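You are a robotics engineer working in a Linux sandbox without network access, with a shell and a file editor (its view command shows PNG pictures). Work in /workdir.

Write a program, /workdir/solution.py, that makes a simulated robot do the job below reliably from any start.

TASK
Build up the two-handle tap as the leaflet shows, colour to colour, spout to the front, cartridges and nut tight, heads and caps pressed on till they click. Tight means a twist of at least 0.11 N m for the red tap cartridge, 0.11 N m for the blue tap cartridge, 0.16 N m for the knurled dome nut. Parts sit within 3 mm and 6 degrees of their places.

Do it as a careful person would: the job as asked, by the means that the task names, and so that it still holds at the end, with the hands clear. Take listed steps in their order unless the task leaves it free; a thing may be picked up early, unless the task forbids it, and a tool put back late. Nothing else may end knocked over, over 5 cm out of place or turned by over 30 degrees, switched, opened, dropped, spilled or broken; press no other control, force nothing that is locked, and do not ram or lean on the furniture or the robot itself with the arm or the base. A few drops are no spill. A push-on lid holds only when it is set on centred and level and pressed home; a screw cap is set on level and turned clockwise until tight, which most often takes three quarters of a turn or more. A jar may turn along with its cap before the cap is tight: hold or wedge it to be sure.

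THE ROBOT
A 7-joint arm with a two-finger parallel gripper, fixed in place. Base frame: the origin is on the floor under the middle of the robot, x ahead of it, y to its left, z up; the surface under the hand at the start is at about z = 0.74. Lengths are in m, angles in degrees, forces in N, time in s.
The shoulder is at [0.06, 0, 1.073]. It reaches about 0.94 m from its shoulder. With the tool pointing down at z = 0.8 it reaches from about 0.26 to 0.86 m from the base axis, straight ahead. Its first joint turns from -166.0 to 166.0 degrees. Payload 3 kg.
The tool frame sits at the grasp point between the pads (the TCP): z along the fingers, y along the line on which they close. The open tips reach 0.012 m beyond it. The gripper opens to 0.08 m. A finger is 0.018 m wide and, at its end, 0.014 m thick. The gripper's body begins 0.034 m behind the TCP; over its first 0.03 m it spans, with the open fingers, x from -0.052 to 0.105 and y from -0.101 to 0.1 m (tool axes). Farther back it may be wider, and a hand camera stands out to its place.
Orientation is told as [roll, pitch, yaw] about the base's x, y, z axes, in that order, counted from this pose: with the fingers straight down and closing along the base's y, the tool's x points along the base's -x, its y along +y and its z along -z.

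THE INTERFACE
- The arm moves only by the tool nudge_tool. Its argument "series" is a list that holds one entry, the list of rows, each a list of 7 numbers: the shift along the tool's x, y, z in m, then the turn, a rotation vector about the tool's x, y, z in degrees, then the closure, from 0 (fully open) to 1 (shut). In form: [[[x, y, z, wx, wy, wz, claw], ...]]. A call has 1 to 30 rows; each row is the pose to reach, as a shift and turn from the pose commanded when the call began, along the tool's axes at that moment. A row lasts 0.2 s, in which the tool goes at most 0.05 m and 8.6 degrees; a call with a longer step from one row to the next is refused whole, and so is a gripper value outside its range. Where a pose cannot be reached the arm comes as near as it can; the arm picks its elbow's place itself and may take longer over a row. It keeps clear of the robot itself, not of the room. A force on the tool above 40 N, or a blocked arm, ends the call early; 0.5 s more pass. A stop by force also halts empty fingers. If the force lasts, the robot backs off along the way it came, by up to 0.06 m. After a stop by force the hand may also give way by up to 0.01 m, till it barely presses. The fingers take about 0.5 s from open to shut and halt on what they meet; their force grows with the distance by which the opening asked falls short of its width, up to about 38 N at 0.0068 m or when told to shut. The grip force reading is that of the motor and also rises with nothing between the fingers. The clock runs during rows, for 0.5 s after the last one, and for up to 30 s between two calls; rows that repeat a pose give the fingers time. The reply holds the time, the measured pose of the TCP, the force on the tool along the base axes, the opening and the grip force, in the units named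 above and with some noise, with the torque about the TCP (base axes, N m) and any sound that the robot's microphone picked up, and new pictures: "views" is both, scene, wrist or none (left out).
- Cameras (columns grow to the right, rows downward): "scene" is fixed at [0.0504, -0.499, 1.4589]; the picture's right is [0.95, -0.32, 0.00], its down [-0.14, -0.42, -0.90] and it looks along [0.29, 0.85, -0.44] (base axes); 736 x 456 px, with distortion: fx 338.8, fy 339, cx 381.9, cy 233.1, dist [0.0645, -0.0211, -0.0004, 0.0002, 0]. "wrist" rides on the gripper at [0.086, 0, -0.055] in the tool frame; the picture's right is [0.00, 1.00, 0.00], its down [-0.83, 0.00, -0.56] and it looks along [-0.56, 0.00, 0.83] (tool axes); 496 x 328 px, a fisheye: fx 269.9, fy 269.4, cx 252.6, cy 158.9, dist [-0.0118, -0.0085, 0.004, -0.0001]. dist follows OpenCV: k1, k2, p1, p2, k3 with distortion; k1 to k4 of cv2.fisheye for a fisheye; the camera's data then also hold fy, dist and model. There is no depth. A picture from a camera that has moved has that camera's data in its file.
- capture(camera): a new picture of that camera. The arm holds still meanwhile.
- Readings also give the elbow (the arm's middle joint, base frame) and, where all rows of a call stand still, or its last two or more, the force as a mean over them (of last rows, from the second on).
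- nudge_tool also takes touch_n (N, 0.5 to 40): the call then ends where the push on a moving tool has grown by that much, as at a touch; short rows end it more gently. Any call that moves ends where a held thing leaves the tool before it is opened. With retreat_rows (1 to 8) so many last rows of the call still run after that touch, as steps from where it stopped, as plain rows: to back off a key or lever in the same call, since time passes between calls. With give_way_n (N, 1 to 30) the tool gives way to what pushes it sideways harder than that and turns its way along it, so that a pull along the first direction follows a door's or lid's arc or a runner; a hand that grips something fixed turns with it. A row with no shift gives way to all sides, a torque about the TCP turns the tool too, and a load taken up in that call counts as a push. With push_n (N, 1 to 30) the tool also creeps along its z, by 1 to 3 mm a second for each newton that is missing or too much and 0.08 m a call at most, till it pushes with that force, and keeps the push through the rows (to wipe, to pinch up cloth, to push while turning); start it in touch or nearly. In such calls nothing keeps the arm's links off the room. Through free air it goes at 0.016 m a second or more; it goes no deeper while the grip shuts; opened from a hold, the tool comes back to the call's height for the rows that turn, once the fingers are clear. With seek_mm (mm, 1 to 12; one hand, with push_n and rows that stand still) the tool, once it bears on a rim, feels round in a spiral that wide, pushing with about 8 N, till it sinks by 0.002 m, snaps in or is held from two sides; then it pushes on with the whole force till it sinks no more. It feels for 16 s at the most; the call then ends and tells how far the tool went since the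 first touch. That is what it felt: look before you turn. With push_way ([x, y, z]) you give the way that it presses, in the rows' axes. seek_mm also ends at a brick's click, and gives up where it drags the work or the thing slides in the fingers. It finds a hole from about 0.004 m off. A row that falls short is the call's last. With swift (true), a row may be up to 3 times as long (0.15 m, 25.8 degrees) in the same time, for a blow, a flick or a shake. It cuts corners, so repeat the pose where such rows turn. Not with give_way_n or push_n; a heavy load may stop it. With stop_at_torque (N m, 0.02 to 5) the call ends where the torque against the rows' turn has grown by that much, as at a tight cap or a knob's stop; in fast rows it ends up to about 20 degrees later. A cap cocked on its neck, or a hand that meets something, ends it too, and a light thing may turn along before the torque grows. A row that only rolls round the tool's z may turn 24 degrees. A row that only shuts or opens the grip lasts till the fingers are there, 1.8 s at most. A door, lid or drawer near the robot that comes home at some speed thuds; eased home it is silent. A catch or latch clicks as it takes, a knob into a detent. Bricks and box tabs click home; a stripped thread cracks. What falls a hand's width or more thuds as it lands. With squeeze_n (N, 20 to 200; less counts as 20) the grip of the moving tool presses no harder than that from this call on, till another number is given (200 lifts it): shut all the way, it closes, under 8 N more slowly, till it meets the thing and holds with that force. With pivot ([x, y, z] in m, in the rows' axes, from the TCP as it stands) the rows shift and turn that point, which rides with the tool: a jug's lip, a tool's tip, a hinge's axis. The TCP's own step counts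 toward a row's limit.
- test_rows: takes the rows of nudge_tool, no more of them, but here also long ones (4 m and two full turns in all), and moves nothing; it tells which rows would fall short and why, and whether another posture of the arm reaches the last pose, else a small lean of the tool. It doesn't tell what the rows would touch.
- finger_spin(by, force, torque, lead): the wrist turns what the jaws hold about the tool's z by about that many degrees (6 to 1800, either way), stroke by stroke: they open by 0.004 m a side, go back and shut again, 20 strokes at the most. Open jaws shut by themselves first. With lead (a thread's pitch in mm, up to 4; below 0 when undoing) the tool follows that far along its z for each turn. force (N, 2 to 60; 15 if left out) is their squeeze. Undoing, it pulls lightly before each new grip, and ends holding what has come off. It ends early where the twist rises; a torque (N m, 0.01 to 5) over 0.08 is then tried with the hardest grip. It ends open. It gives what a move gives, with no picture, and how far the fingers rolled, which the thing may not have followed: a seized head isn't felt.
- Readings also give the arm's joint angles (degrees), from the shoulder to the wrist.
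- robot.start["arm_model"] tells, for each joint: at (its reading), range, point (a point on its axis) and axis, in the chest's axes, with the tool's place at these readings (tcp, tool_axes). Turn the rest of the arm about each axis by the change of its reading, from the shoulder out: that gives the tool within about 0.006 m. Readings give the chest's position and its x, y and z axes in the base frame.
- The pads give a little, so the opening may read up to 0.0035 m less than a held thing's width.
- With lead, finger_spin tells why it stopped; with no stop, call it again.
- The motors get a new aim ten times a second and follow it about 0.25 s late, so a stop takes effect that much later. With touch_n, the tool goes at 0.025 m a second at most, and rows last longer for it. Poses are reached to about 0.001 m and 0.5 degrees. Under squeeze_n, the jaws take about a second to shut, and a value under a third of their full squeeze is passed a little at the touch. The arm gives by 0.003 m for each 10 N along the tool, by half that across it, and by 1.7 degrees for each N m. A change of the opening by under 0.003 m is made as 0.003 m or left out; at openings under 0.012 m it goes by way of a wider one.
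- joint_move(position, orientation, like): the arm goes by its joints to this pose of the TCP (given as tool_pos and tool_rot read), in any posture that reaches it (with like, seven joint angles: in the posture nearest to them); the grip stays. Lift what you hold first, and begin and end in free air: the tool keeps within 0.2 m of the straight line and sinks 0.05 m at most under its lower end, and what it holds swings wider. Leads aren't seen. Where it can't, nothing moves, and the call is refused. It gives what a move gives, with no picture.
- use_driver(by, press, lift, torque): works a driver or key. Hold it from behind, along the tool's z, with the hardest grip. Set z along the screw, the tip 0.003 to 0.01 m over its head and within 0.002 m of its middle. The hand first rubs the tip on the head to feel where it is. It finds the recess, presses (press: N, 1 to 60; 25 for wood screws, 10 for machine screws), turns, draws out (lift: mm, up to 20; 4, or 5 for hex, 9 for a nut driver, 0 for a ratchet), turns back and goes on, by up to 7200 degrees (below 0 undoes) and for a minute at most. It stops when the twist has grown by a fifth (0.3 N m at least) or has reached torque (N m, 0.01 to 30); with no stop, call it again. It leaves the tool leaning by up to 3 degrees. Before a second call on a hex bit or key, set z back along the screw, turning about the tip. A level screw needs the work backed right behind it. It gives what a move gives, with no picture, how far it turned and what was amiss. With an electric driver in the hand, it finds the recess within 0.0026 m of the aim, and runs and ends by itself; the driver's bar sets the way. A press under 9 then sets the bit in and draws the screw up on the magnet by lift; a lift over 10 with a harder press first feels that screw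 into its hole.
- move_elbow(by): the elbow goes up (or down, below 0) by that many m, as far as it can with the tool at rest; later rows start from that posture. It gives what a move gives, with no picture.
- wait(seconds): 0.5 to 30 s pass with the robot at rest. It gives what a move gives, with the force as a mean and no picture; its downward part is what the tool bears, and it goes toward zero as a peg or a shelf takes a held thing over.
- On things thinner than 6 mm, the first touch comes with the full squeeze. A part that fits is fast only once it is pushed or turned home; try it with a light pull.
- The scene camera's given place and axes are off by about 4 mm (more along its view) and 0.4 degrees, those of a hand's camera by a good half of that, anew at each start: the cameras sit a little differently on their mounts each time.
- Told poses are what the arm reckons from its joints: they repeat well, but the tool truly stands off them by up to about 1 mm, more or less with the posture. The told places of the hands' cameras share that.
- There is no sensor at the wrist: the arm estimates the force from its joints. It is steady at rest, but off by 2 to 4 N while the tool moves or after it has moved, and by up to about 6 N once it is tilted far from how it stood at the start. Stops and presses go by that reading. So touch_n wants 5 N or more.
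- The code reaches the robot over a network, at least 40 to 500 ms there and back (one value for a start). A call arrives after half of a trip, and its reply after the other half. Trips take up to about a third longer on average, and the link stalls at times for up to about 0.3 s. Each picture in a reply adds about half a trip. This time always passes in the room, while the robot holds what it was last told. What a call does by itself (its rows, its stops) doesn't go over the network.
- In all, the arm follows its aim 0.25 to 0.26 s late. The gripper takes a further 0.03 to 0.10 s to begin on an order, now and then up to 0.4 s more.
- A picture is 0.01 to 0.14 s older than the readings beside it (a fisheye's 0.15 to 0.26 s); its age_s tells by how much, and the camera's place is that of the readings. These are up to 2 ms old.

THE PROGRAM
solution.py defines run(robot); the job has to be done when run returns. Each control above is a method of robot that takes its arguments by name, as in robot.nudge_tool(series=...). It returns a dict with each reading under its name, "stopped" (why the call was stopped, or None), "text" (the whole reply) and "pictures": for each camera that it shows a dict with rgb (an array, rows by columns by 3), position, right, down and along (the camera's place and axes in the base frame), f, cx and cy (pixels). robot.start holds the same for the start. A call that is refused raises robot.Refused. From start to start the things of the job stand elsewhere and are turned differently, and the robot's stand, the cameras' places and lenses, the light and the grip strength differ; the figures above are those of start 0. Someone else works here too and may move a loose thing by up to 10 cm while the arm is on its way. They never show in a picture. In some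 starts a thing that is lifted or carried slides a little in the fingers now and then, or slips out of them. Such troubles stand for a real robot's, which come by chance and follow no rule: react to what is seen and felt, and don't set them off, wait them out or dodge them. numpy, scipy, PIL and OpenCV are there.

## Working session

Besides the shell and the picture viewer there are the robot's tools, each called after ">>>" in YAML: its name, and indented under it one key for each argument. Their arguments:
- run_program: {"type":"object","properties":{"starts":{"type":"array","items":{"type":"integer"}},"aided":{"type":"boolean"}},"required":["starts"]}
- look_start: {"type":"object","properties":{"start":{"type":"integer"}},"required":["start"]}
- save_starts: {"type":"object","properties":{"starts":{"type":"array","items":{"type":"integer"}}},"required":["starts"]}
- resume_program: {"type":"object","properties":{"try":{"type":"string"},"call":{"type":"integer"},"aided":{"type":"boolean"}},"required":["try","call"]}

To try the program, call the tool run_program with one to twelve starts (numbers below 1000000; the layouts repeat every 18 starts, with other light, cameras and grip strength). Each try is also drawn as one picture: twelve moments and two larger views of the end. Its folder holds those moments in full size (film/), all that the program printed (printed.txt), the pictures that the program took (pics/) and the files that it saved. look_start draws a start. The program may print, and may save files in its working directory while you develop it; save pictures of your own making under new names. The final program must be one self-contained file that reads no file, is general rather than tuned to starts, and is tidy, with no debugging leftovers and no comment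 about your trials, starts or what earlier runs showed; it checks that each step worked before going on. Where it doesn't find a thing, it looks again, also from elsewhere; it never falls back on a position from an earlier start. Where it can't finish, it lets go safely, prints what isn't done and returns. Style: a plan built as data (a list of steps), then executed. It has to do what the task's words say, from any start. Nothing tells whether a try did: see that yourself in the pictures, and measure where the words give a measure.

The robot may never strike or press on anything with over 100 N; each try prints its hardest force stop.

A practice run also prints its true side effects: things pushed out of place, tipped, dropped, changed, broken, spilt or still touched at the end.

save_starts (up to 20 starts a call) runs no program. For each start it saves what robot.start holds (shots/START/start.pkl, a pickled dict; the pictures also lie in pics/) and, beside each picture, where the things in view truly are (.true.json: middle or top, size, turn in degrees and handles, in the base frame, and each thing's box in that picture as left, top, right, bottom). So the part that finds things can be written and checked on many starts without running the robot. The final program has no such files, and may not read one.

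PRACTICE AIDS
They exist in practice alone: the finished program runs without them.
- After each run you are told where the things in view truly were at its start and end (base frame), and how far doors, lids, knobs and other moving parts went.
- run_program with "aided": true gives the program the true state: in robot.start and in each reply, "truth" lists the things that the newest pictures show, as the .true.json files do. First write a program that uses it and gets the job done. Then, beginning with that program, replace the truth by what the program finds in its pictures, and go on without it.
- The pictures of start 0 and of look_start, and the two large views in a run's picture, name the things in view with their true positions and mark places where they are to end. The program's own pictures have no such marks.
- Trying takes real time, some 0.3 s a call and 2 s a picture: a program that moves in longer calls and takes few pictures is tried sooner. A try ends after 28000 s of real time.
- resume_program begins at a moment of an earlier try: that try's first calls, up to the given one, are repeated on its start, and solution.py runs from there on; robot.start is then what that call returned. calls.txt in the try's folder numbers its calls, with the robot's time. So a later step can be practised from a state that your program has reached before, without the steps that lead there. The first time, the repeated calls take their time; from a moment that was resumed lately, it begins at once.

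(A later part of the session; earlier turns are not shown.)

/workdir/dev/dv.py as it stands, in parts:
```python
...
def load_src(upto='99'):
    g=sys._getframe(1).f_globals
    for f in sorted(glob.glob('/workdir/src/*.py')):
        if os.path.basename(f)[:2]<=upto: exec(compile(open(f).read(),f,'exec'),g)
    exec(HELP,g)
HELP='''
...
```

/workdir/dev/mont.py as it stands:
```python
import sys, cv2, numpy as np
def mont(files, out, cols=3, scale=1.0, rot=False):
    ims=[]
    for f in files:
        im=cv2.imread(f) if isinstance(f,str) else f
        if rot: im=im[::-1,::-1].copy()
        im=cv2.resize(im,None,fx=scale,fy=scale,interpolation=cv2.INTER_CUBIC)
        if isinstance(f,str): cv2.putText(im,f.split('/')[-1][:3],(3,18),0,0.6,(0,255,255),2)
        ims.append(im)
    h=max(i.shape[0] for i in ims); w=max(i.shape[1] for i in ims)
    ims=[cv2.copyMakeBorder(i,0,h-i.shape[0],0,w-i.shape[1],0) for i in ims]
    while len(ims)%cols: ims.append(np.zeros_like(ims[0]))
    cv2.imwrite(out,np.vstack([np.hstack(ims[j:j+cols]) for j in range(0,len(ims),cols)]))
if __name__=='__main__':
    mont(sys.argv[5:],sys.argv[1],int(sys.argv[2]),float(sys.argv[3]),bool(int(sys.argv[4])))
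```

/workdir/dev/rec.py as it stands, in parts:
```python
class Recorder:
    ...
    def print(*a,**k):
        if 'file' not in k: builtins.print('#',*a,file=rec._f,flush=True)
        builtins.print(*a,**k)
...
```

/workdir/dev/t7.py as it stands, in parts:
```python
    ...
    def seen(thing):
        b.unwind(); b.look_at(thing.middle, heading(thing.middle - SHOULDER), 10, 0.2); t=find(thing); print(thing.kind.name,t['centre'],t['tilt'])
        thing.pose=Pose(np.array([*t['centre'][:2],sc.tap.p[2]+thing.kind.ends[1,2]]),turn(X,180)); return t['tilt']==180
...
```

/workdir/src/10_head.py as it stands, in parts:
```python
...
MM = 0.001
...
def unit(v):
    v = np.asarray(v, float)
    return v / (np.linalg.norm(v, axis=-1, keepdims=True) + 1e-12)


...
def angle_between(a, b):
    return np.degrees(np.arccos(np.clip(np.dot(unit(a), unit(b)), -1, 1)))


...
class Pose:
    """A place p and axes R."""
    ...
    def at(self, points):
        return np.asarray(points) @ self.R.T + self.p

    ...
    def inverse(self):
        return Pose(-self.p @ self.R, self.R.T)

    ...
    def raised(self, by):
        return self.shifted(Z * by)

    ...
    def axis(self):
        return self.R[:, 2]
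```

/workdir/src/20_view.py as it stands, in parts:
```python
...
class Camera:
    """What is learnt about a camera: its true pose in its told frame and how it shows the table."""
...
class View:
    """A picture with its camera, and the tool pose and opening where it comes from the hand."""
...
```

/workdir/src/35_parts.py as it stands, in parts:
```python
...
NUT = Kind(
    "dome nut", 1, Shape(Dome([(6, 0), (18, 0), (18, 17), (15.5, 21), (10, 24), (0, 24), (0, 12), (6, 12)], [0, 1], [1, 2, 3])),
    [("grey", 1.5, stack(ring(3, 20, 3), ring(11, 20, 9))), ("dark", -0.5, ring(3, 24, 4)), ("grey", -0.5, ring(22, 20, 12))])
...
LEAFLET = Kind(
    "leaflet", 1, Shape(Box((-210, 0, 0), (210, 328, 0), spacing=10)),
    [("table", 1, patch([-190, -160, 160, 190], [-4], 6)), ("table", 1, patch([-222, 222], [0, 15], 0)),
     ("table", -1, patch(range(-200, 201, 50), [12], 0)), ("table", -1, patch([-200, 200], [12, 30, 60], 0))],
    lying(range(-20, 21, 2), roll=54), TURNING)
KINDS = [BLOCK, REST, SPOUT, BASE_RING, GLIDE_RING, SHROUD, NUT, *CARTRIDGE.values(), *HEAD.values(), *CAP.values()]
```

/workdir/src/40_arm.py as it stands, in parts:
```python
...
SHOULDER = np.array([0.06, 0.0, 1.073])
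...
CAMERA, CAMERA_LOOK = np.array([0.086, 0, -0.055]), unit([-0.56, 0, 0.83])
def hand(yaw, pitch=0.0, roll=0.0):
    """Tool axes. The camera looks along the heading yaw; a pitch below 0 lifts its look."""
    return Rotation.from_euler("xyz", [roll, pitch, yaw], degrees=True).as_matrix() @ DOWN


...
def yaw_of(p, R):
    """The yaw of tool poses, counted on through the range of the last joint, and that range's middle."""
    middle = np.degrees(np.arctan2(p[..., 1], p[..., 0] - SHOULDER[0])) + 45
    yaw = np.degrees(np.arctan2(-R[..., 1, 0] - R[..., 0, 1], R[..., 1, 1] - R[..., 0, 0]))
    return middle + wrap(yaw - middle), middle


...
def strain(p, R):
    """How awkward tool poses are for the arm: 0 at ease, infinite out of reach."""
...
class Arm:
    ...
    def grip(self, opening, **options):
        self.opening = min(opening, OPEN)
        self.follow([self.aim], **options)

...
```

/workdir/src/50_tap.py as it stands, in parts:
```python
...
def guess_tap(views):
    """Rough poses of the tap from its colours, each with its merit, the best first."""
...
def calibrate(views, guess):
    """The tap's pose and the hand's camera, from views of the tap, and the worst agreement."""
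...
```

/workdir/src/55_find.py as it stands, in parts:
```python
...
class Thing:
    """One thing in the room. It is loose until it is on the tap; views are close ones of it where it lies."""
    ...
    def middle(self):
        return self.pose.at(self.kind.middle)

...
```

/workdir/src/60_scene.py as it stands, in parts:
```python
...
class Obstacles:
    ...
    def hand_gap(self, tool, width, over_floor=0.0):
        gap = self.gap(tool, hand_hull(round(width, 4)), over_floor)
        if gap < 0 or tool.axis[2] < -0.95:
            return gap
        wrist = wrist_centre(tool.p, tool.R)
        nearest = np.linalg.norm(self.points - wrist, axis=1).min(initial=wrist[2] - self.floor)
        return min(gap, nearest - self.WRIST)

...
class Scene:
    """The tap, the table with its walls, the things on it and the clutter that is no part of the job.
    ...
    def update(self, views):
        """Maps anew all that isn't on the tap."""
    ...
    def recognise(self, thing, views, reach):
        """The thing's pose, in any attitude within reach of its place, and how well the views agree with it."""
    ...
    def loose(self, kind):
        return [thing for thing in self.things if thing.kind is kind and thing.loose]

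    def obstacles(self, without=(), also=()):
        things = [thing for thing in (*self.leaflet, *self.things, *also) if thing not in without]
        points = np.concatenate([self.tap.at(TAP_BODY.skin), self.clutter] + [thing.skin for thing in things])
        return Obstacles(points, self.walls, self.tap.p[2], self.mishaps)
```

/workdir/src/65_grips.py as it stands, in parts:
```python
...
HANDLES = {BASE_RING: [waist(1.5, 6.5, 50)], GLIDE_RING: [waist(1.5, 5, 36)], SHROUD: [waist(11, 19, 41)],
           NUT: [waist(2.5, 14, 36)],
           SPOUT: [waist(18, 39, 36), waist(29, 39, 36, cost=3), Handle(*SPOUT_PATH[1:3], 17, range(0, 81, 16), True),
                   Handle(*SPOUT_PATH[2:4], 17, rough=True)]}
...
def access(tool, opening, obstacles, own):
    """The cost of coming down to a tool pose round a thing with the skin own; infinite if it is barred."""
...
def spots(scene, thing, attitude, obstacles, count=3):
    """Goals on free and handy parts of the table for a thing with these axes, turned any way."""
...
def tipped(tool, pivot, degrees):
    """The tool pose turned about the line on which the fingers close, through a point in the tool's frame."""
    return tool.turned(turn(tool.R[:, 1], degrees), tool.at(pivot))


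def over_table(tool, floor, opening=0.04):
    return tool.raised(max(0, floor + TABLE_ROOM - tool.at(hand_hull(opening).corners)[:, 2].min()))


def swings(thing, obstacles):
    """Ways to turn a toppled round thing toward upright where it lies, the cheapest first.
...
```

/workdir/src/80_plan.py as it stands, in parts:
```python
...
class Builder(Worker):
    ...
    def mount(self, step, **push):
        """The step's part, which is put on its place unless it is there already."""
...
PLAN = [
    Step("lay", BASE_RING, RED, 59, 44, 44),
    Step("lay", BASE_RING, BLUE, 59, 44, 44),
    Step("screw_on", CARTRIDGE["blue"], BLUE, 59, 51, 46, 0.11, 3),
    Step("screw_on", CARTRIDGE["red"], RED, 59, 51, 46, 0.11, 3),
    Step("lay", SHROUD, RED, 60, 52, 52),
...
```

View /workdir/dev/m.png

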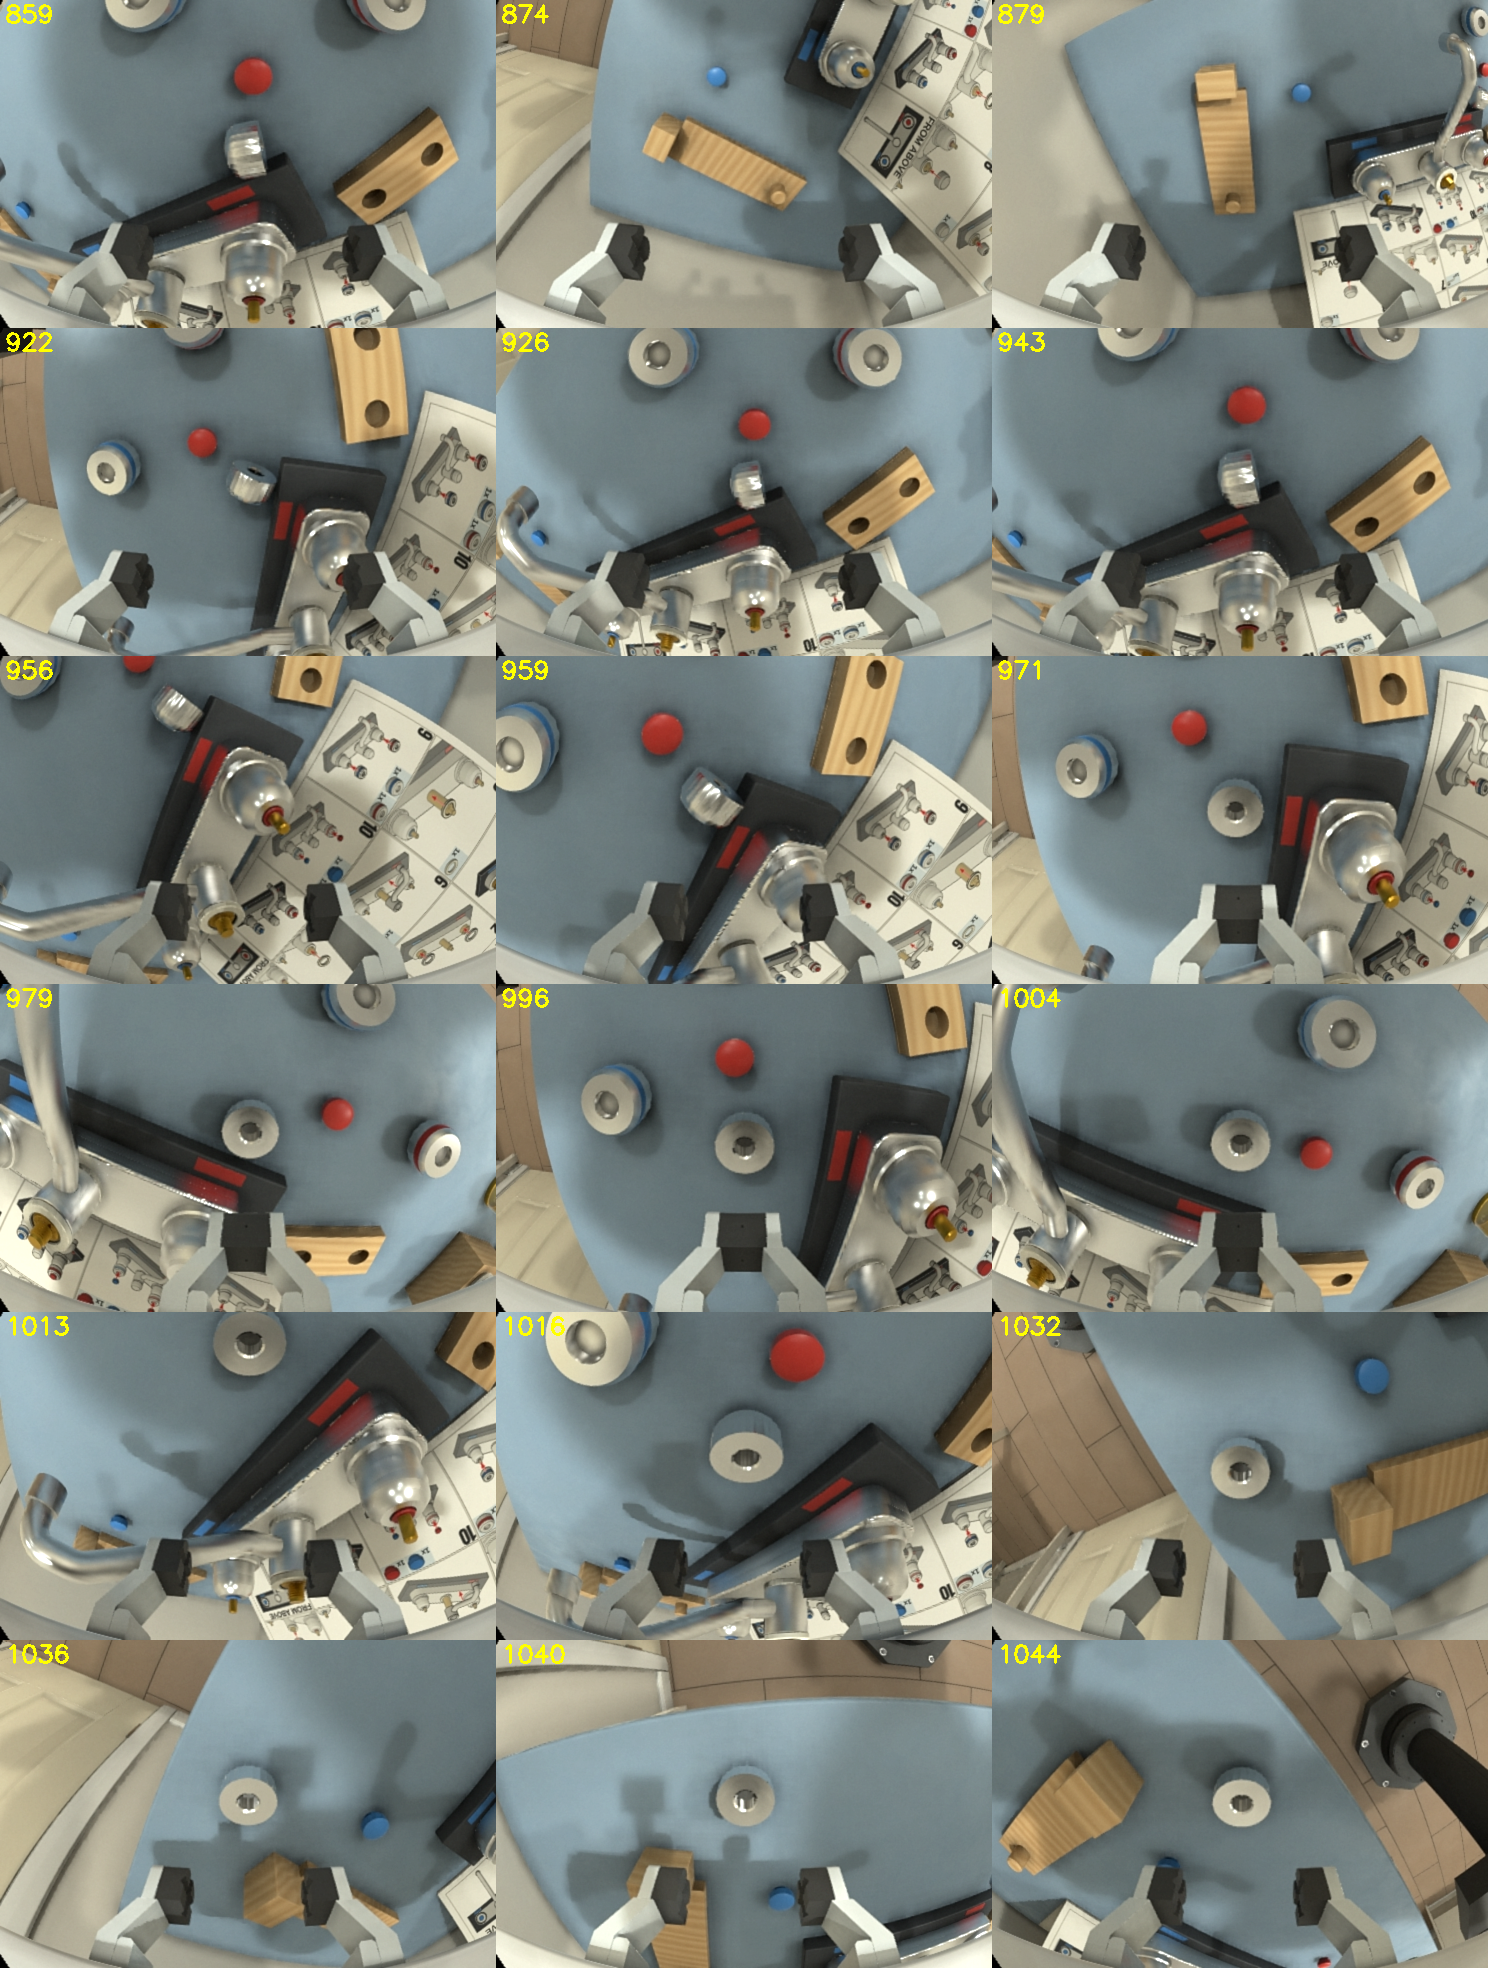

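```bash
cd /workdir; cat src/20_view.py; sed -n 1,221p src/55_find.py
```

```text
# ---------------------------------------------------------------- pictures

def ramp(x, zero, one):
    return np.clip((x - zero) / (one - zero), 0, 1)


def sample(image, px):
    """Bilinear samples of an image at an array of pixel places; zero outside it."""
    flat = np.asarray(px, np.float32).reshape(-1, 2)
    rows = np.full((-(-len(flat) // 1024) * 1024, 2), -9, np.float32)
    rows[:len(flat)] = flat
    out = cv2.remap(image, rows.reshape(-1, 1024, 2), None, cv2.INTER_LINEAR)
    return out.reshape(len(rows), -1)[:len(flat)].reshape(px.shape[:-1] + image.shape[2:])


def edge_worth(strength):
    """From 0 for picture grain to 1 for a clear edge."""
    return strength ** 2 / (strength ** 2 + 0.16 ** 2)


def finger_hulls(width):
    """Corner points of the convex pieces of both fingers, in the tool frame."""
    levels = [(0.0115, 0.0, 0.0145), (-0.0055, 0.0, 0.0145), (-0.0055, 0.007, 0.015),
              (-0.021, 0.015, 0.027), (-0.04, 0.012, 0.027)]
    return [np.array([[x, side * (width / 2 + y), z] for z, *ys in pair for y in ys
                      for x in (-0.0095, 0.0095)])
            for side in (-1, 1) for pair in (levels[0:2], levels[2:4], levels[3:5])]


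class Camera:
    """What is learnt about a camera: its true pose in its told frame and how it shows the table."""

    def __init__(self, mount=Pose(), table_tint=(-0.1, 0.04)):
        self.mount, self.table_tint = mount, table_tint


class View:
    """A picture with its camera, and the tool pose and opening where it comes from the hand."""

    def __init__(self, picture, camera=Camera(), tool=None, width=0.08):
        self.picture, self.rgb, self.camera, self.tool, self.width = picture, picture["rgb"], camera, tool, width
        u, _, vt = np.linalg.svd(np.array([picture[k] for k in ("right", "down", "along")]).T)
        self.told = Pose(picture["position"], u @ vt)
        self.pose = self.told @ camera.mount
        self.focal = np.array([picture["f"], picture.get("fy", picture["f"])])
        self.centre = np.array([picture["cx"], picture["cy"]])
        self.fisheye = picture.get("model") == "fisheye"
        k = list(picture.get("dist", [0] * 5))
        self.lens = k[:4] if self.fisheye else [k[0], k[1], k[4], 0]
        self.cache = {}

    def through(self, camera):
        return View(self.picture, camera, self.tool, self.width)

    def stretch(self, t):
        k, t2 = self.lens, t * t
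        return 1 + t2 * (k[0] + t2 * (k[1] + t2 * (k[2] + t2 * k[3])))

    def project(self, points, pose=None):
        q = (pose or self.pose).local(points)
        r = np.hypot(q[..., 0], q[..., 1]) + 1e-12
        t = np.arctan2(r, q[..., 2])
        t = np.minimum(t, 1.7) if self.fisheye else np.tan(np.minimum(t, 1.02))
        return q[..., :2] * (t * self.stretch(t) / r)[..., None] * self.focal + self.centre

    def ray(self, px):
        m = (np.asarray(px, float) - self.centre) / self.focal
        t = bent = np.linalg.norm(m, axis=-1, keepdims=True) + 1e-12
        for _ in range(6):
            t = bent / self.stretch(t)
        t = t if self.fisheye else np.arctan(t)
        return np.concatenate([m / bent * np.sin(t), np.cos(t)], -1) @ self.pose.R.T

    def on_level(self, px, z):
        d = self.ray(px)
        return self.pose.p + d * (z - self.pose.p[2]) / np.minimum(d[..., 2:], -1e-6)

    def layer(self, name):
        """A map over the picture: 'free' (not the hand), 'tone', 'edges', 'tint' or a colour."""
        if name not in self.cache:
            makers = {"free": self.free_map, "tone": self.tone_map, "edges": self.edge_maps, "tint": self.tint_map}
            self.cache.update(makers.get(name, self.colour_maps)())
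        return self.cache[name]

    def read(self, name, points):
        return sample(self.layer(name), self.project(points))

    def free_map(self):
        free = np.ones(self.rgb.shape[:2], np.uint8)
        if self.tool is not None:
            body = np.array([[x, y, -0.033] for y in np.linspace(-0.1, 0.1, 21) for x in (-0.02, 0.02)])
            pieces = finger_hulls(self.width) + [body[i:i + 4] for i in range(0, 40, 2)]
            for piece in pieces:
                px = self.project(self.tool.at(piece)).round().astype(np.int32)
                cv2.fillConvexPoly(free, cv2.convexHull(px), 0)
            free[self.rgb.max(2) == 0] = 0
        free = cv2.erode(free, np.ones((5, 5), np.uint8), borderValue=0)
        return {"free": free.astype(np.float32)}

    def tone_map(self):
        r, g, b = np.log(cv2.GaussianBlur(self.rgb.astype(np.float32), (0, 0), 0.6) + 25).transpose(2, 0, 1)
        return {"tone": np.dstack([0.3 * r + 0.5 * g + 0.2 * b, 1.3 * (r - b), 1.0 * (2 * g - r - b)])}

    def edge_maps(self):
        """How clear an edge runs near each pixel, for normals in steps of an eighth of a half turn."""
        across, down = (cv2.Sobel(self.layer("tone"), -1, k, 1 - k) / 4 for k in (1, 0))
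        worths = [edge_worth(np.linalg.norm(across * np.cos(t) + down * np.sin(t), axis=-1)) * self.layer("free")
                  for t in np.arange(8) * np.pi / 8]
        return {"edges": np.stack([cv2.GaussianBlur(w, (0, 0), 1.2) - 0.7 * cv2.GaussianBlur(w, (0, 0), 5) for w in worths])}

    def tint_map(self):
        """Warmth, greenness and brightness; the first two hardly change with shade."""
        r, g, b = np.log(cv2.GaussianBlur(self.rgb.astype(np.float32), (0, 0), 0.7) + 8).transpose(2, 0, 1)
        return {"tint": np.dstack([r - b, 2 * g - r - b, (r + g + b) / 3])}

    def colour_maps(self):
        warm, green, bright = (self.layer("tint") - [*self.camera.table_tint, 0]).transpose(2, 0, 1)
        maps = {"table": ramp(np.hypot(warm, green), 0.2, 0.09),
                "grey": ramp(warm, 0.08, 0.2) * ramp(warm, 0.58, 0.44) * ramp(abs(green), 0.3, 0.15),
                "wood": ramp(warm, 0.42, 0.56) * ramp(warm, 1.25, 1.0) * ramp(abs(green - 0.1), 0.28, 0.16),
                "brass": ramp(warm, 0.9, 1.2) * ramp(green, 0.25, 0.45),
                "red": ramp(warm, 0.4, 0.7) * ramp(green, -0.2, -0.5),
                "blue": ramp(warm, -0.18, -0.4) * ramp(green, -0.2, -0.1),
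                "dark": ramp(bright - np.percentile(bright, 70), -0.45, -0.8) * ramp(abs(warm - 0.15), 0.5, 0.3)}
        return {name: m.astype(np.float32) for name, m in maps.items()}

    def blobs(self, name, least=3):
        """Pixel centres of the patches of one colour."""
        mask = self.layer(name) * self.layer("free") > 0.5
        _, _, stats, centres = cv2.connectedComponentsWithStats(mask.astype(np.uint8))
        return centres[1:][stats[1:, cv2.CC_STAT_AREA] >= least]

    def edge_profiles(self, points, tangents, reach):
        """Edge strength across the projected model edges, in half-pixel steps.

        Returns the pixel places, their normals, the strengths and which points can be seen.
        """
        px = self.project(points)
        along = unit(self.project(points + 1e-4 * tangents) - px)
        normal = along[:, ::-1] * [1, -1]
        steps = np.arange(-reach - 1, reach + 1.01, 0.5)
        line = px[:, None] + steps[:, None] * normal[:, None]
        tone = sum(sample(self.layer("tone"), line + k * along[:, None]) for k in (-1, 0, 1)) / 3
        free = sample(self.layer("free"), line)
        strength = np.linalg.norm(tone[:, 4:] - tone[:, :-4], axis=-1)
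        strength *= (free[:, 4:] > 0.99) & (free[:, :-4] > 0.99)
        middle = len(steps) // 2
        return px, normal, strength, free[:, middle - 3:middle + 4].min(1) > 0.99



# ---------------------------------------------------------------- finding the loose things

class Volume:
    """The colours that several views give to the cells of a box over the table.

    'solid' is low where any view sees the table through the cell.
    """

    CELL = np.array([2, 2, 4]) * MM
    COLOURS = ("table", "grey", "wood", "brass", "red", "blue", "dark")

    def __init__(self, views, frame, low, high, height=0.1):
        self.frame, self.low = frame, np.array([*low, 0])
        rough = np.ceil((np.subtract(high, low)) / (4 * self.CELL[:2])).astype(int)
        ticks = [self.low[i] + (np.arange(rough[i]) * 4 + 1.5) * self.CELL[i] for i in (0, 1)]
        ground = np.stack([*np.meshgrid(*ticks, indexing="ij"), np.zeros(rough)], -1)
        size = (4 * rough[::-1]).tolist()
        stacks = [np.dstack([view.layer(c) for c in self.COLOURS] + [np.ones(view.rgb.shape[:2], np.float32)])
                  * view.layer("free")[..., None] for view in views]
        levels = []
        for z in np.arange(0, height + MM, self.CELL[2]):
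            points, total, through = frame.at(ground + z * Z), 0, 0
            for view, colours in zip(views, stacks):
                sight = view.pose.p - points
                worth = ramp(unit(sight)[..., 2], 0.35, 0.6) * ramp(np.linalg.norm(sight, axis=-1), 0.6, 0.35)
                px = cv2.resize(view.project(points).astype(np.float32), size)
                seen = cv2.remap(colours, px, None, cv2.INTER_LINEAR)
                through = np.maximum(through, seen[..., 0])
                total = total + seen * cv2.resize(worth.astype(np.float32), size)[..., None]
            mean = total[..., :-1] / (total[..., -1:] + 0.05)
            solid = (1 - through) * (total[..., -1] > 0.3)
            levels.append((np.dstack([mean, solid]) * 255).astype(np.uint8))
        self.cells = dict(zip(self.COLOURS + ("solid",), np.stack(levels, 2).transpose(3, 0, 1, 2).copy()))
        self.shape = self.cells["solid"].shape

    def index(self, points):
        """Cell numbers of points given in the volume's frame."""
        index = np.rint((points - self.low) / self.CELL).astype(np.int32)
        return tuple(np.clip(index[..., i], 0, self.shape[i] - 1) for i in range(3))

    def footprint(self, points, margin):
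        """The cells of the ground plan under the given points, widened by margin."""
        plan = np.zeros(self.shape[:2], np.uint8)
        cells = np.rint((self.frame.local(points) - self.low) / self.CELL).astype(np.int32)
        cv2.fillConvexPoly(plan, cv2.convexHull(cells[:, 1::-1].copy()), 1)
        return cv2.distanceTransform(1 - plan, cv2.DIST_L2, 3) * self.CELL[0] <= margin

    def table_corners(self):
        """The corners of the part of the table that the volume covers."""
        plan = cv2.morphologyEx((self.cells["table"][..., 0] > 128).astype(np.uint8), cv2.MORPH_OPEN, np.ones((5, 5)))
        _, labels, stats, _ = cv2.connectedComponentsWithStats(plan)
        large = 1 + np.flatnonzero(stats[1:, cv2.CC_STAT_AREA] > 0.1 * stats[1:, cv2.CC_STAT_AREA].max())
        corners = cv2.boxPoints(cv2.minAreaRect(np.argwhere(np.isin(labels, large)).astype(np.float32)))
        return self.frame.at(self.low + np.pad(corners, ((0, 0), (0, 1))) * self.CELL)

    def clutter(self, allowed):
        """Points on upright blocks that enclose whatever else stands where allowed[u, v] is true."""
        solid = (self.cells["solid"] > 128) & allowed[..., None]
        plan = cv2.morphologyEx(solid[..., 1:6].any(2).astype(np.uint8), cv2.MORPH_OPEN, np.ones((3, 3)))
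        count, labels, stats, _ = cv2.connectedComponentsWithStats(cv2.morphologyEx(plan, cv2.MORPH_CLOSE, np.ones((5, 5))))
        points = [np.zeros((0, 3))]
        for k in range(1, count):
            if stats[k, cv2.CC_STAT_AREA] > 40:
                top = np.flatnonzero(solid[labels == k].sum(0) > 8).max(initial=1) * self.CELL[2]
                outline = max(cv2.findContours((labels == k).astype(np.uint8), cv2.RETR_EXTERNAL, cv2.CHAIN_APPROX_NONE)[0], key=len)
                rim, lid = outline[::3, 0, ::-1], np.argwhere(labels[::4, ::4] == k) * 4
                points += [np.pad(cells * self.CELL[:2], ((0, 0), (0, 1)), constant_values=z)
                           for cells, z in [(lid, top)] + [(rim, z) for z in np.arange(top, 0, -0.01)]]
        return self.frame.at(self.low + np.concatenate(points))

    def patches(self, colour, allowed):
        """Places on the table, 20 mm apart, near which the colour shows where allowed[u, v] is true."""
        plan = (self.cells[colour][..., :14] > 140).any(2) & allowed
        squares, counts = np.unique(np.argwhere(plan) // 10, axis=0, return_counts=True)
        return self.frame.at(self.low + np.pad(squares[counts > 15] * 10 + 4.5, ((0, 0), (0, 1))) * self.CELL)

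    def merit(self, kind, p, R):
        """How well the colours suit things at the places p with the axes R, in the volume's frame."""
        return sum(weight * self.cells[colour][self.index(p[..., None, :] + points @ np.swapaxes(R, -1, -2))].mean(-1)
                   for colour, weight, points in kind.probes) / 255

    def search(self, kind, allowed, wanted):
        """The likeliest poses of a kind of thing, where allowed[u, v] is true, with their merits."""
        colour, _, (anchor, *_) = kind.probes[0]
        cells = self.cells[colour][::2, ::2] * allowed[::2, ::2, None]
        strong = cells > 140
        if len(kind.rests) > 100:
            strong &= cells > cv2.blur(self.cells[colour][::2, ::2], (11, 11)) + 50.0
        seeds = self.low + np.argwhere(strong) * [2, 2, 1] * self.CELL
        places, axes, merits = [], [], []
        for R, low, high in kind.rests:
            p = seeds - R @ anchor
            p = p[(p[:, 2] > low - 2.1 * MM) & (p[:, 2] < high + 2.1 * MM)]
            p[:, 2] = np.clip(p[:, 2], low, high)
            merit = self.merit(kind, p, R)
            best = np.argsort(-merit)[:2000 // len(kind.rests) + 10]
            places += list(p[best])
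            axes += [R] * len(best)
            merits += list(merit[best])
        if not places:
            return []
        merits = np.array(merits)
        ends = np.array(places)[:, None] + kind.ends @ np.swapaxes(axes, 1, 2)
        found = []
        while len(found) < wanted and merits.max() > 0.4:
            k = merits.argmax()
            found.append(self.climb(kind, Pose(places[k], axes[k])))
            merits[np.linalg.norm(ends - ends[k], axis=-1).max(1) < 0.01 + 0.15 * kind.size] = 0
        return found

    def climb(self, kind, pose):
        dice = np.random.default_rng(0)
        for size in np.array([4, 4, 3, 3, 2, 2, 1.5, 1]) * MM:
            change = dice.normal(size=(250, 6)) * kind.freedom * size
            R = Rotation.from_rotvec(change[:, 3:] / kind.size * [2, 2, 1]).as_matrix() @ pose.R
            p = pose.at(kind.middle) + change[:, :3] - R @ kind.middle
            merit = self.merit(kind, p, R)
            best = np.argsort(-merit)[:8]
            mean = Rotation.from_matrix(R[best]).mean().as_matrix()
            pose = Pose((p + R @ kind.middle)[best].mean(0) - mean @ kind.middle, mean)
        return float(self.merit(kind, pose.p, pose.R)), self.frame @ pose


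def best_views(kind, pose, views, count=4):
    """The views that show a thing largest and with the least of it hidden."""
    points = pose.at(kind.shape.skin[::max(1, len(kind.shape.skin) // 60)])
    worths = []
    for view in views:
        sight = view.pose.p - pose.at(kind.middle)
        share = np.mean(view.read("free", points) > 0.99)
        worths.append((share > 0.3) * share ** 2 * ramp(unit(sight)[2], 0.3, 0.7) / np.linalg.norm(sight))
    return [views[k] for k in np.argsort(worths)[::-1][:count] if worths[k] > 0.4 * max(worths)]


def refine(kind, pose, views, reaches=(4, 3, 2, 1.5, 1.5)):
    """The pose near the given one in which the thing's edges lie on the pictures', and their agreement."""
    changes = kind.changes(pose)

    def place(x, view=None):
        change = x @ changes
        return pose.turned(twist(change[3:]), pose.at(kind.middle)).shifted(change[:3])

    if not views:
        return pose, 0.0
    pose = place(fit(kind.shape, views, place, np.ones(len(changes)), reaches))
    scores, shares = np.array([agreement(kind.shape, pose, view) for view in views]).T
    return pose, float(scores @ shares / (shares.sum() + 0.05))


class Thing:
    """One thing in the room. It is loose until it is on the tap; views are close ones of it where it lies."""

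    def __init__(self, kind, pose):
        self.kind, self.pose, self.loose, self.views = kind, pose, True, []

    @property
    def middle(self):
        return self.pose.at(self.kind.middle)

    @property
    def skin(self):
        return self.pose.at(self.kind.shape.skin)

    @property
    def level(self):
        """Whether it is a round thing that stands on its foot or on its top."""
        return self.kind.round and abs(self.pose.axis[2]) > 0.99

    def overlaps(self, other):
        a, b = sorted((self, other), key=lambda thing: thing.kind.size)
        if {a.kind, b.kind} == {SPOUT, REST} or b.kind is BLOCK and a.kind in CARTRIDGE.values():
            return False
        apart = cKDTree(b.skin).query(a.skin[::3])[0]
        return np.mean(apart < 4 * MM) > 0.3 or b.kind.round and np.linalg.norm(a.middle - b.middle) < 0.6 * b.kind.size


def detect(volume, views, wanted, allowed, known=()):
    """Things of the wanted kinds (a kind is listed as often as it is wanted), the clearest first."""
    tries = []
    for kind in dict.fromkeys(wanted):
        for merit, pose in volume.search(kind, allowed, wanted.count(kind) + 4):
            pose, fits = refine(kind, pose, best_views(kind, pose, views))
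            if merit > 1.0 and merit + fits > 1.55:
                tries.append((min(merit, 1.5) + fits, Thing(kind, pose)))
    wanted, found = list(wanted), []
    for _, thing in sorted(tries, key=lambda t: -t[0]):
        if thing.kind in wanted and not any(thing.overlaps(other) for other in (*known, *found)):
            wanted.remove(thing.kind)
            found.append(thing)
    return found


def slide(kind, pose, views):
    """The pose, shifted level by up to 12 mm, in which the thing's edges show best, and how well."""
    shifts, merits = patch(*[np.arange(-12, 12.1, 1.5)] * 2, 0) * MM, 0
    for view in views:
        points, tangents = kind.shape.edges(view, pose)
        few = slice(None, None, 1 + len(points) // 50)
        points, tangents, maps = pose.at(points[few]), tangents[few] @ pose.R.T, view.layer("edges")
        px, middle = view.project(points), pose.at(kind.middle)
        along = view.project(points + 1e-4 * tangents) - px
        normal = np.rint(np.arctan2(along[:, 1], along[:, 0]) * 8 / np.pi + 4).astype(int) % 8
        px = np.rint(px + (view.project(middle + shifts) - view.project(middle))[:, None]).astype(int)
        px = np.clip(px, 0, np.array(maps.shape[:0:-1]) - 1)
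        merits = merits + maps[normal, px[..., 1], px[..., 0]].mean(1)
    return merits.max(), pose.shifted(shifts[merits.argmax()])


def tumbles(kind, places, views, possible):
    """Likely poses, among the possible ones, of a round thing that lies in any way near one of the places."""
    poses = []
    for tilt in kind.tilts:
        tries = []
        for place, yaw in itertools.product(places, range(0, 360, 20 if tilt % 180 else 360)):
            R = turn(Z, yaw) @ turn(X, tilt)
            origin = place - (R @ kind.middle) * [1, 1, 0] - Z * (kind.shape.skin @ R[2]).min()
            tries.append(slide(kind, Pose(origin, R), views))
        poses += itertools.islice(filter(possible, (pose for _, pose in sorted(tries, key=lambda t: -t[0]))), 3)
    return poses
```

```bash
cd /workdir/dev; cat >> dv.py <<'E'
HELP+='''
def picview(run,n,cam=None,width=0.08):
    d=json.load(open(f'/workdir/runs/{run}/pics/{n:03d}_wrist.json')); d['rgb']=cv2.imread(f'/workdir/runs/{run}/pics/{n:03d}_wrist.png')[:,:,::-1].copy()
    v=View(d); nominal=Pose(CAMERA,np.array([[0,1,0],unit([-0.83,0,-0.56]),unit([-0.56,0,0.83])]).T)
    return View(d,cam or Camera(),v.told@nominal.inverse(),width)
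'''
E
cat > i1.py <<'E'
from dv import *
load_src()
run='047_start27'
close=[picview(run,n) for n in (3,7,12,17,21,26)]
tap,cam,worst=calibrate(close,guess_tap(close[:3])[0][1]); print(tap.p,worst)
sc=Scene(tap); sc.update([picview(run,n,cam) for n in (32,36,41,46,50,55,60,64,69,74,78)])
print([(t.kind.name,t.middle) for t in sc.things])
new=[]
for st in PLAN[:11]:
    if st.action in('lay','screw_on'):
        t=Thing(st.kind,st.pose(tap,st.seat)); t.loose=False; new.append(t)
sc.things=new
sc.update([picview(run,n,cam) for n in (1054,1058,1062,1066,1070,1074,1078,1083,1087,1091,1095)])
print([(t.kind.name,t.middle,t.pose.axis) for t in sc.things if t.loose])
nut=Thing(NUT,Pose([0.6,0.39,0.74])) if not sc.loose(NUT) else sc.loose(NUT)[0]
V=[picview(run,n,cam,0.046) for n in (1032,1036,1040,1044)]
pose,f=sc.recognise(nut,V,0.06); print(pose.p,pose.axis,f); nut.pose=pose
ob=sc.obstacles([nut]); print('walls',sc.walls, 'clutter',len(sc.clutter))
sw=list(swings(nut,ob)); print(len(sw))
for s in sw[:14]: print(s.grip.cost,s.grip.tool.p,yaw_of(s.grip.tool.p,s.grip.tool.R),s.arc,s.grip.tool.axis)
pickle.dump(dict(tap=(tap.p,tap.R),mount=(cam.mount.p,cam.mount.R),tint=cam.table_tint,corners=sc.corners,sides=sc.sides,walls=sc.walls,clutter=sc.clutter,falls={'dome nut':nut.middle},
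  things=[(t.kind.name,t.pose.p,t.pose.R,t.loose) for t in sc.leaflet+sc.things+([nut] if nut not in sc.things else [])],load=None,hold=None,opening=0.046),open('s27.pkl','wb'))
E
OMP_NUM_THREADS=1 python i1.py; sed -n 1020,1075p ../runs/047_start27/calls.txt | awk '{printf "%s:%s ", $1,$4}'
```

```text
[0.4  0.58 0.74] 0.6626200079917908
[('glide ring', array([0.52, 0.4 , 0.74])), ('glide ring', array([0.41, 0.44, 0.74])), ('base ring', array([0.08, 0.51, 0.74])), ('base ring', array([0.11, 0.66, 0.74])), ('red cartridge', array([0.22, 0.57, 0.77])), ('blue cartridge', array([0.16, 0.57, 0.77])), ('red cap', array([0.3 , 0.47, 0.75])), ('blue cap', array([0.35, 0.46, 0.75])), ('valve block', array([0.19, 0.57, 0.75])), ('dome nut', array([0.48, 0.46, 0.75])), ('red head', array([0.36, 0.36, 0.75])), ('shroud', array([0.19, 0.48, 0.76])), ('blue head', array([0.28, 0.39, 0.75])), ('shroud', array([0.1 , 0.4 , 0.76])), ('spout', array([0.67, 0.5 , 0.79])), ('spout rest', array([0.67, 0.51, 0.77]))]
[('valve block', array([0.18, 0.59, 0.75]), array([0., 0., 1.])), ('blue cap', array([0.56, 0.46, 0.75]), array([0., 0., 1.])), ('red cap', array([0.25, 0.47, 0.75]), array([0., 0., 1.])), ('spout rest', array([0.67, 0.51, 0.77]), array([0., 0., 1.])), ('blue head', array([0.28, 0.39, 0.75]), array([0., 0., 1.])), ('red head', array([0.16, 0.45, 0.75]), array([0., 0., 1.])), ('dome nut', array([0.58, 0.36, 0.75]), array([0., 0., 1.]))]
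[0.58 0.36 0.76] [ 0. -0. -1.] 0.5917915648001212
walls [(array([-0.12,  0.57,  0.74]), array([1., 0., 0.])), (array([0.36, 0.84, 0.74]), array([ 0., -1.,  0.])), (array([0.84, 0.57, 0.74]), array([-1., -0.,  0.]))] clutter 1998
3
-3.7563536260182984 [0.58 0.36 0.77] (np.float64(-50.0), np.float64(79.38811851704966)) 86.0 [ 0.38 -0.45 -0.81]
-3.3975599570014694 [0.58 0.36 0.77] (np.float64(-50.000000000000014), np.float64(79.2948922826702)) 80.0 [ 0.32 -0.38 -0.87]
-3.128129221746036 [0.58 0.36 0.77] (np.float64(-60.0), np.float64(79.29487666878393)) 80.0 [ 0.25 -0.43 -0.87]
1020:nudge_tool 1021:test_rows 1022:test_rows 1023:nudge_tool 1024:nudge_tool 1025:test_rows 1026:test_rows 1027:nudge_tool 1028:nudge_tool 1029:test_rows 1030:test_rows 1031:nudge_tool 1032:nudge_tool 1033:test_rows 1034:nudge_tool 1035:joint_move 1036:test_rows 1037:test_rows 1038:nudge_tool 1039:nudge_tool 1040:test_rows 1041:test_rows 1042:nudge_tool 1043:nudge_tool 1044:test_rows 1045:test_rows 1046:nudge_tool 1047:nudge_tool 1048:test_rows 1049:test_rows 1050:nudge_tool 1051:nudge_tool 1052:test_rows 1053:test_rows 1054:test_rows 1055:nudge_tool 1056:nudge_tool 1057:nudge_tool 1058:test_rows 1059:test_rows 1060:nudge_tool 1061:nudge_tool 1062:test_rows 1063:test_rows 1064:nudge_tool 1065:nudge_tool 1066:test_rows 1067:test_rows 1068:nudge_tool 1069:nudge_tool 1070:test_rows 1071:test_rows 1072:nudge_tool 1073:nudge_tool 1074:test_rows 1075:test_rows 
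```

```bash
cd /workdir/dev; cat >> dv.py <<'E'
HELP+='''
def scene_of(d):
    sc=Scene(Pose(*d['tap']))
    for k in ('corners','sides','walls','clutter'): setattr(sc,k,d[k])
    K={k.name:k for k in KINDS+[LEAFLET]}; th=[]
    for n,p,R,loose in d['things']:
        th.append(Thing(K[n],Pose(p,R))); th[-1].loose=loose
    sc.leaflet=[t for t in th if t.kind is LEAFLET]; sc.things=[t for t in th if t.kind is not LEAFLET]
    return sc
'''
E
cat > i2.py <<'E'
from dv import *
load_src()
sc=scene_of(pickle.load(open('s27.pkl','rb'))); thing=sc.loose(NUT)[0]; obstacles=sc.obstacles([thing])
kind, handle, tilt, floor = thing.kind, HANDLES[thing.kind][0], angle_between(thing.pose.axis, Z), obstacles.floor
point = thing.pose.at(Z*3*MM); opening=handle.width+10*MM
for first, end in ((-36, 50), (-30, 50), (-22, 50), (50, -36), (44, -36), (36, -36)):
    arc, pivot = np.clip(end - first, -tilt, tilt), np.array([-5 * np.sign(first), 0, 8.5]) * MM
    s=''
    for yaw in range(0,360,10):
        tool = Pose(point - hand(yaw, first) @ pivot, hand(yaw, first))
        low = tool.raised(floor + kind.shape.pieces[0].radius - point[2] - 3 * MM)
        sweep = [tipped(low, pivot, arc * t) for t in (1, 0.8, 0.6, 0.4, 0.15)]
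        a,b=[strain(p.p,p.R) for p in (tool,sweep[0])]
        s+= 'T' if over_table(tool, floor).p[2] >= tool.p[2] + 1.2 * MM else 'a' if a==np.inf else 'b' if b==np.inf else 'g' if not all(obstacles.hand_gap(pose, opening) > 0 for pose in sweep) else 'c' if access(over_table(tool,floor), opening, obstacles, thing.skin) >= 4 else '+'
    print(first,end,s)
import matplotlib; matplotlib.use('agg'); import matplotlib.pyplot as plt
P=obstacles.points; plt.figure(figsize=(12,8)); plt.scatter(P[:,0],P[:,1],c=P[:,2]-0.74,s=3,vmax=0.15); plt.plot(*thing.middle[:2],'ro'); plt.plot(*sc.corners[[0,1,2,3,0],:2].T); plt.axis('equal'); plt.colorbar(); plt.savefig('m.png')
E
OMP_NUM_THREADS=1 python i2.py
```

```text
-36 50 bbbbbbbbgggggggggggbbbaaaaaaaag+gggg
-30 50 bbbbbbbbgggggggggggbbbaaaaaaaa++gggg
-22 50 bbbbbbbbgggggggggggbbbaaaaaaaa++gggg
50 -36 aaaaaaaggggggggggggaaaaaaaaaaabggggg
44 -36 ggaaaaggggggggggggggaaaaaaaaaabggggg
36 -36 ggggggggggggggggggggggaaaaaaaabgggggTraceback (most recent call last):
  File "/workdir/dev/i2.py", line 16, in <module>
    import matplotlib; matplotlib.use('agg'); import matplotlib.pyplot as plt
    ^^^^^^^^^^^^^^^^^
ModuleNotFoundError: No module named 'matplotlib'
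```

```bash
cd /workdir/dev; cat >> dv.py <<'E'
HELP+='''
def plan_picture(sc,marks=(),name='/workdir/dev/m.png'):
    im=np.full((800,1200,3),255,np.uint8); f=lambda p:(int((p[0]-sc.tap.p[0])*1000+600),int(350-(p[1]-sc.tap.p[1])*1000))
    P=sc.obstacles().points
    for p in P[np.argsort(P[:,2])]:
        h=min((p[2]-0.74)/0.15,1); cv2.circle(im,f(p),1,(int(255*(1-h)),int(200*(1-abs(2*h-1))),int(255*h)),-1)
    for p in sc.clutter: cv2.circle(im,f(p),0,(0,0,0),-1)
    cv2.polylines(im,[np.array([f(p) for p in sc.corners])],True,(0,0,0))
    for p in marks: cv2.circle(im,f(p),5,(255,0,255),2)
    cv2.circle(im,f(SHOULDER),500,(200,200,200)); cv2.circle(im,f(SHOULDER),700,(200,200,200))
    cv2.imwrite(name,im)
'''
E
sed -i '/matplotlib/d; /plt\./d' i2.py; cat >> i2.py <<'E'
goals=spots(sc, thing, thing.pose.R, obstacles, 10); seen={}
for g in goals:
    k=tuple(g.pose.p.round(3))
    if k not in seen: seen[k]=len(list(swings(Thing(NUT,g.pose),obstacles))); print(k,g.cost,seen[k])
plan_picture(sc,list(seen))
E
OMP_NUM_THREADS=1 python i2.py | tail -10
```

```text
(np.float64(0.101), np.float64(0.374), np.float64(0.764)) 1.839509069960035 0
(np.float64(0.181), np.float64(0.354), np.float64(0.764)) 2.0949515659612494 0
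(np.float64(0.08), np.float64(0.514), np.float64(0.764)) 2.111376297114534 0
(np.float64(0.76), np.float64(0.457), np.float64(0.764)) 2.4988139562508667 0
(np.float64(0.32), np.float64(0.475), np.float64(0.764)) 2.5847339374522322 0
(np.float64(0.441), np.float64(0.335), np.float64(0.764)) 2.7271529085208908 0
(np.float64(0.761), np.float64(0.376), np.float64(0.764)) 1.6175511578735922 0
(np.float64(0.76), np.float64(0.456), np.float64(0.764)) 2.4988139562508667 0
(np.float64(0.501), np.float64(0.375), np.float64(0.764)) 0.09043975937933399 0
(np.float64(0.48), np.float64(0.456), np.float64(0.764)) 1.0866143591916908 0
```

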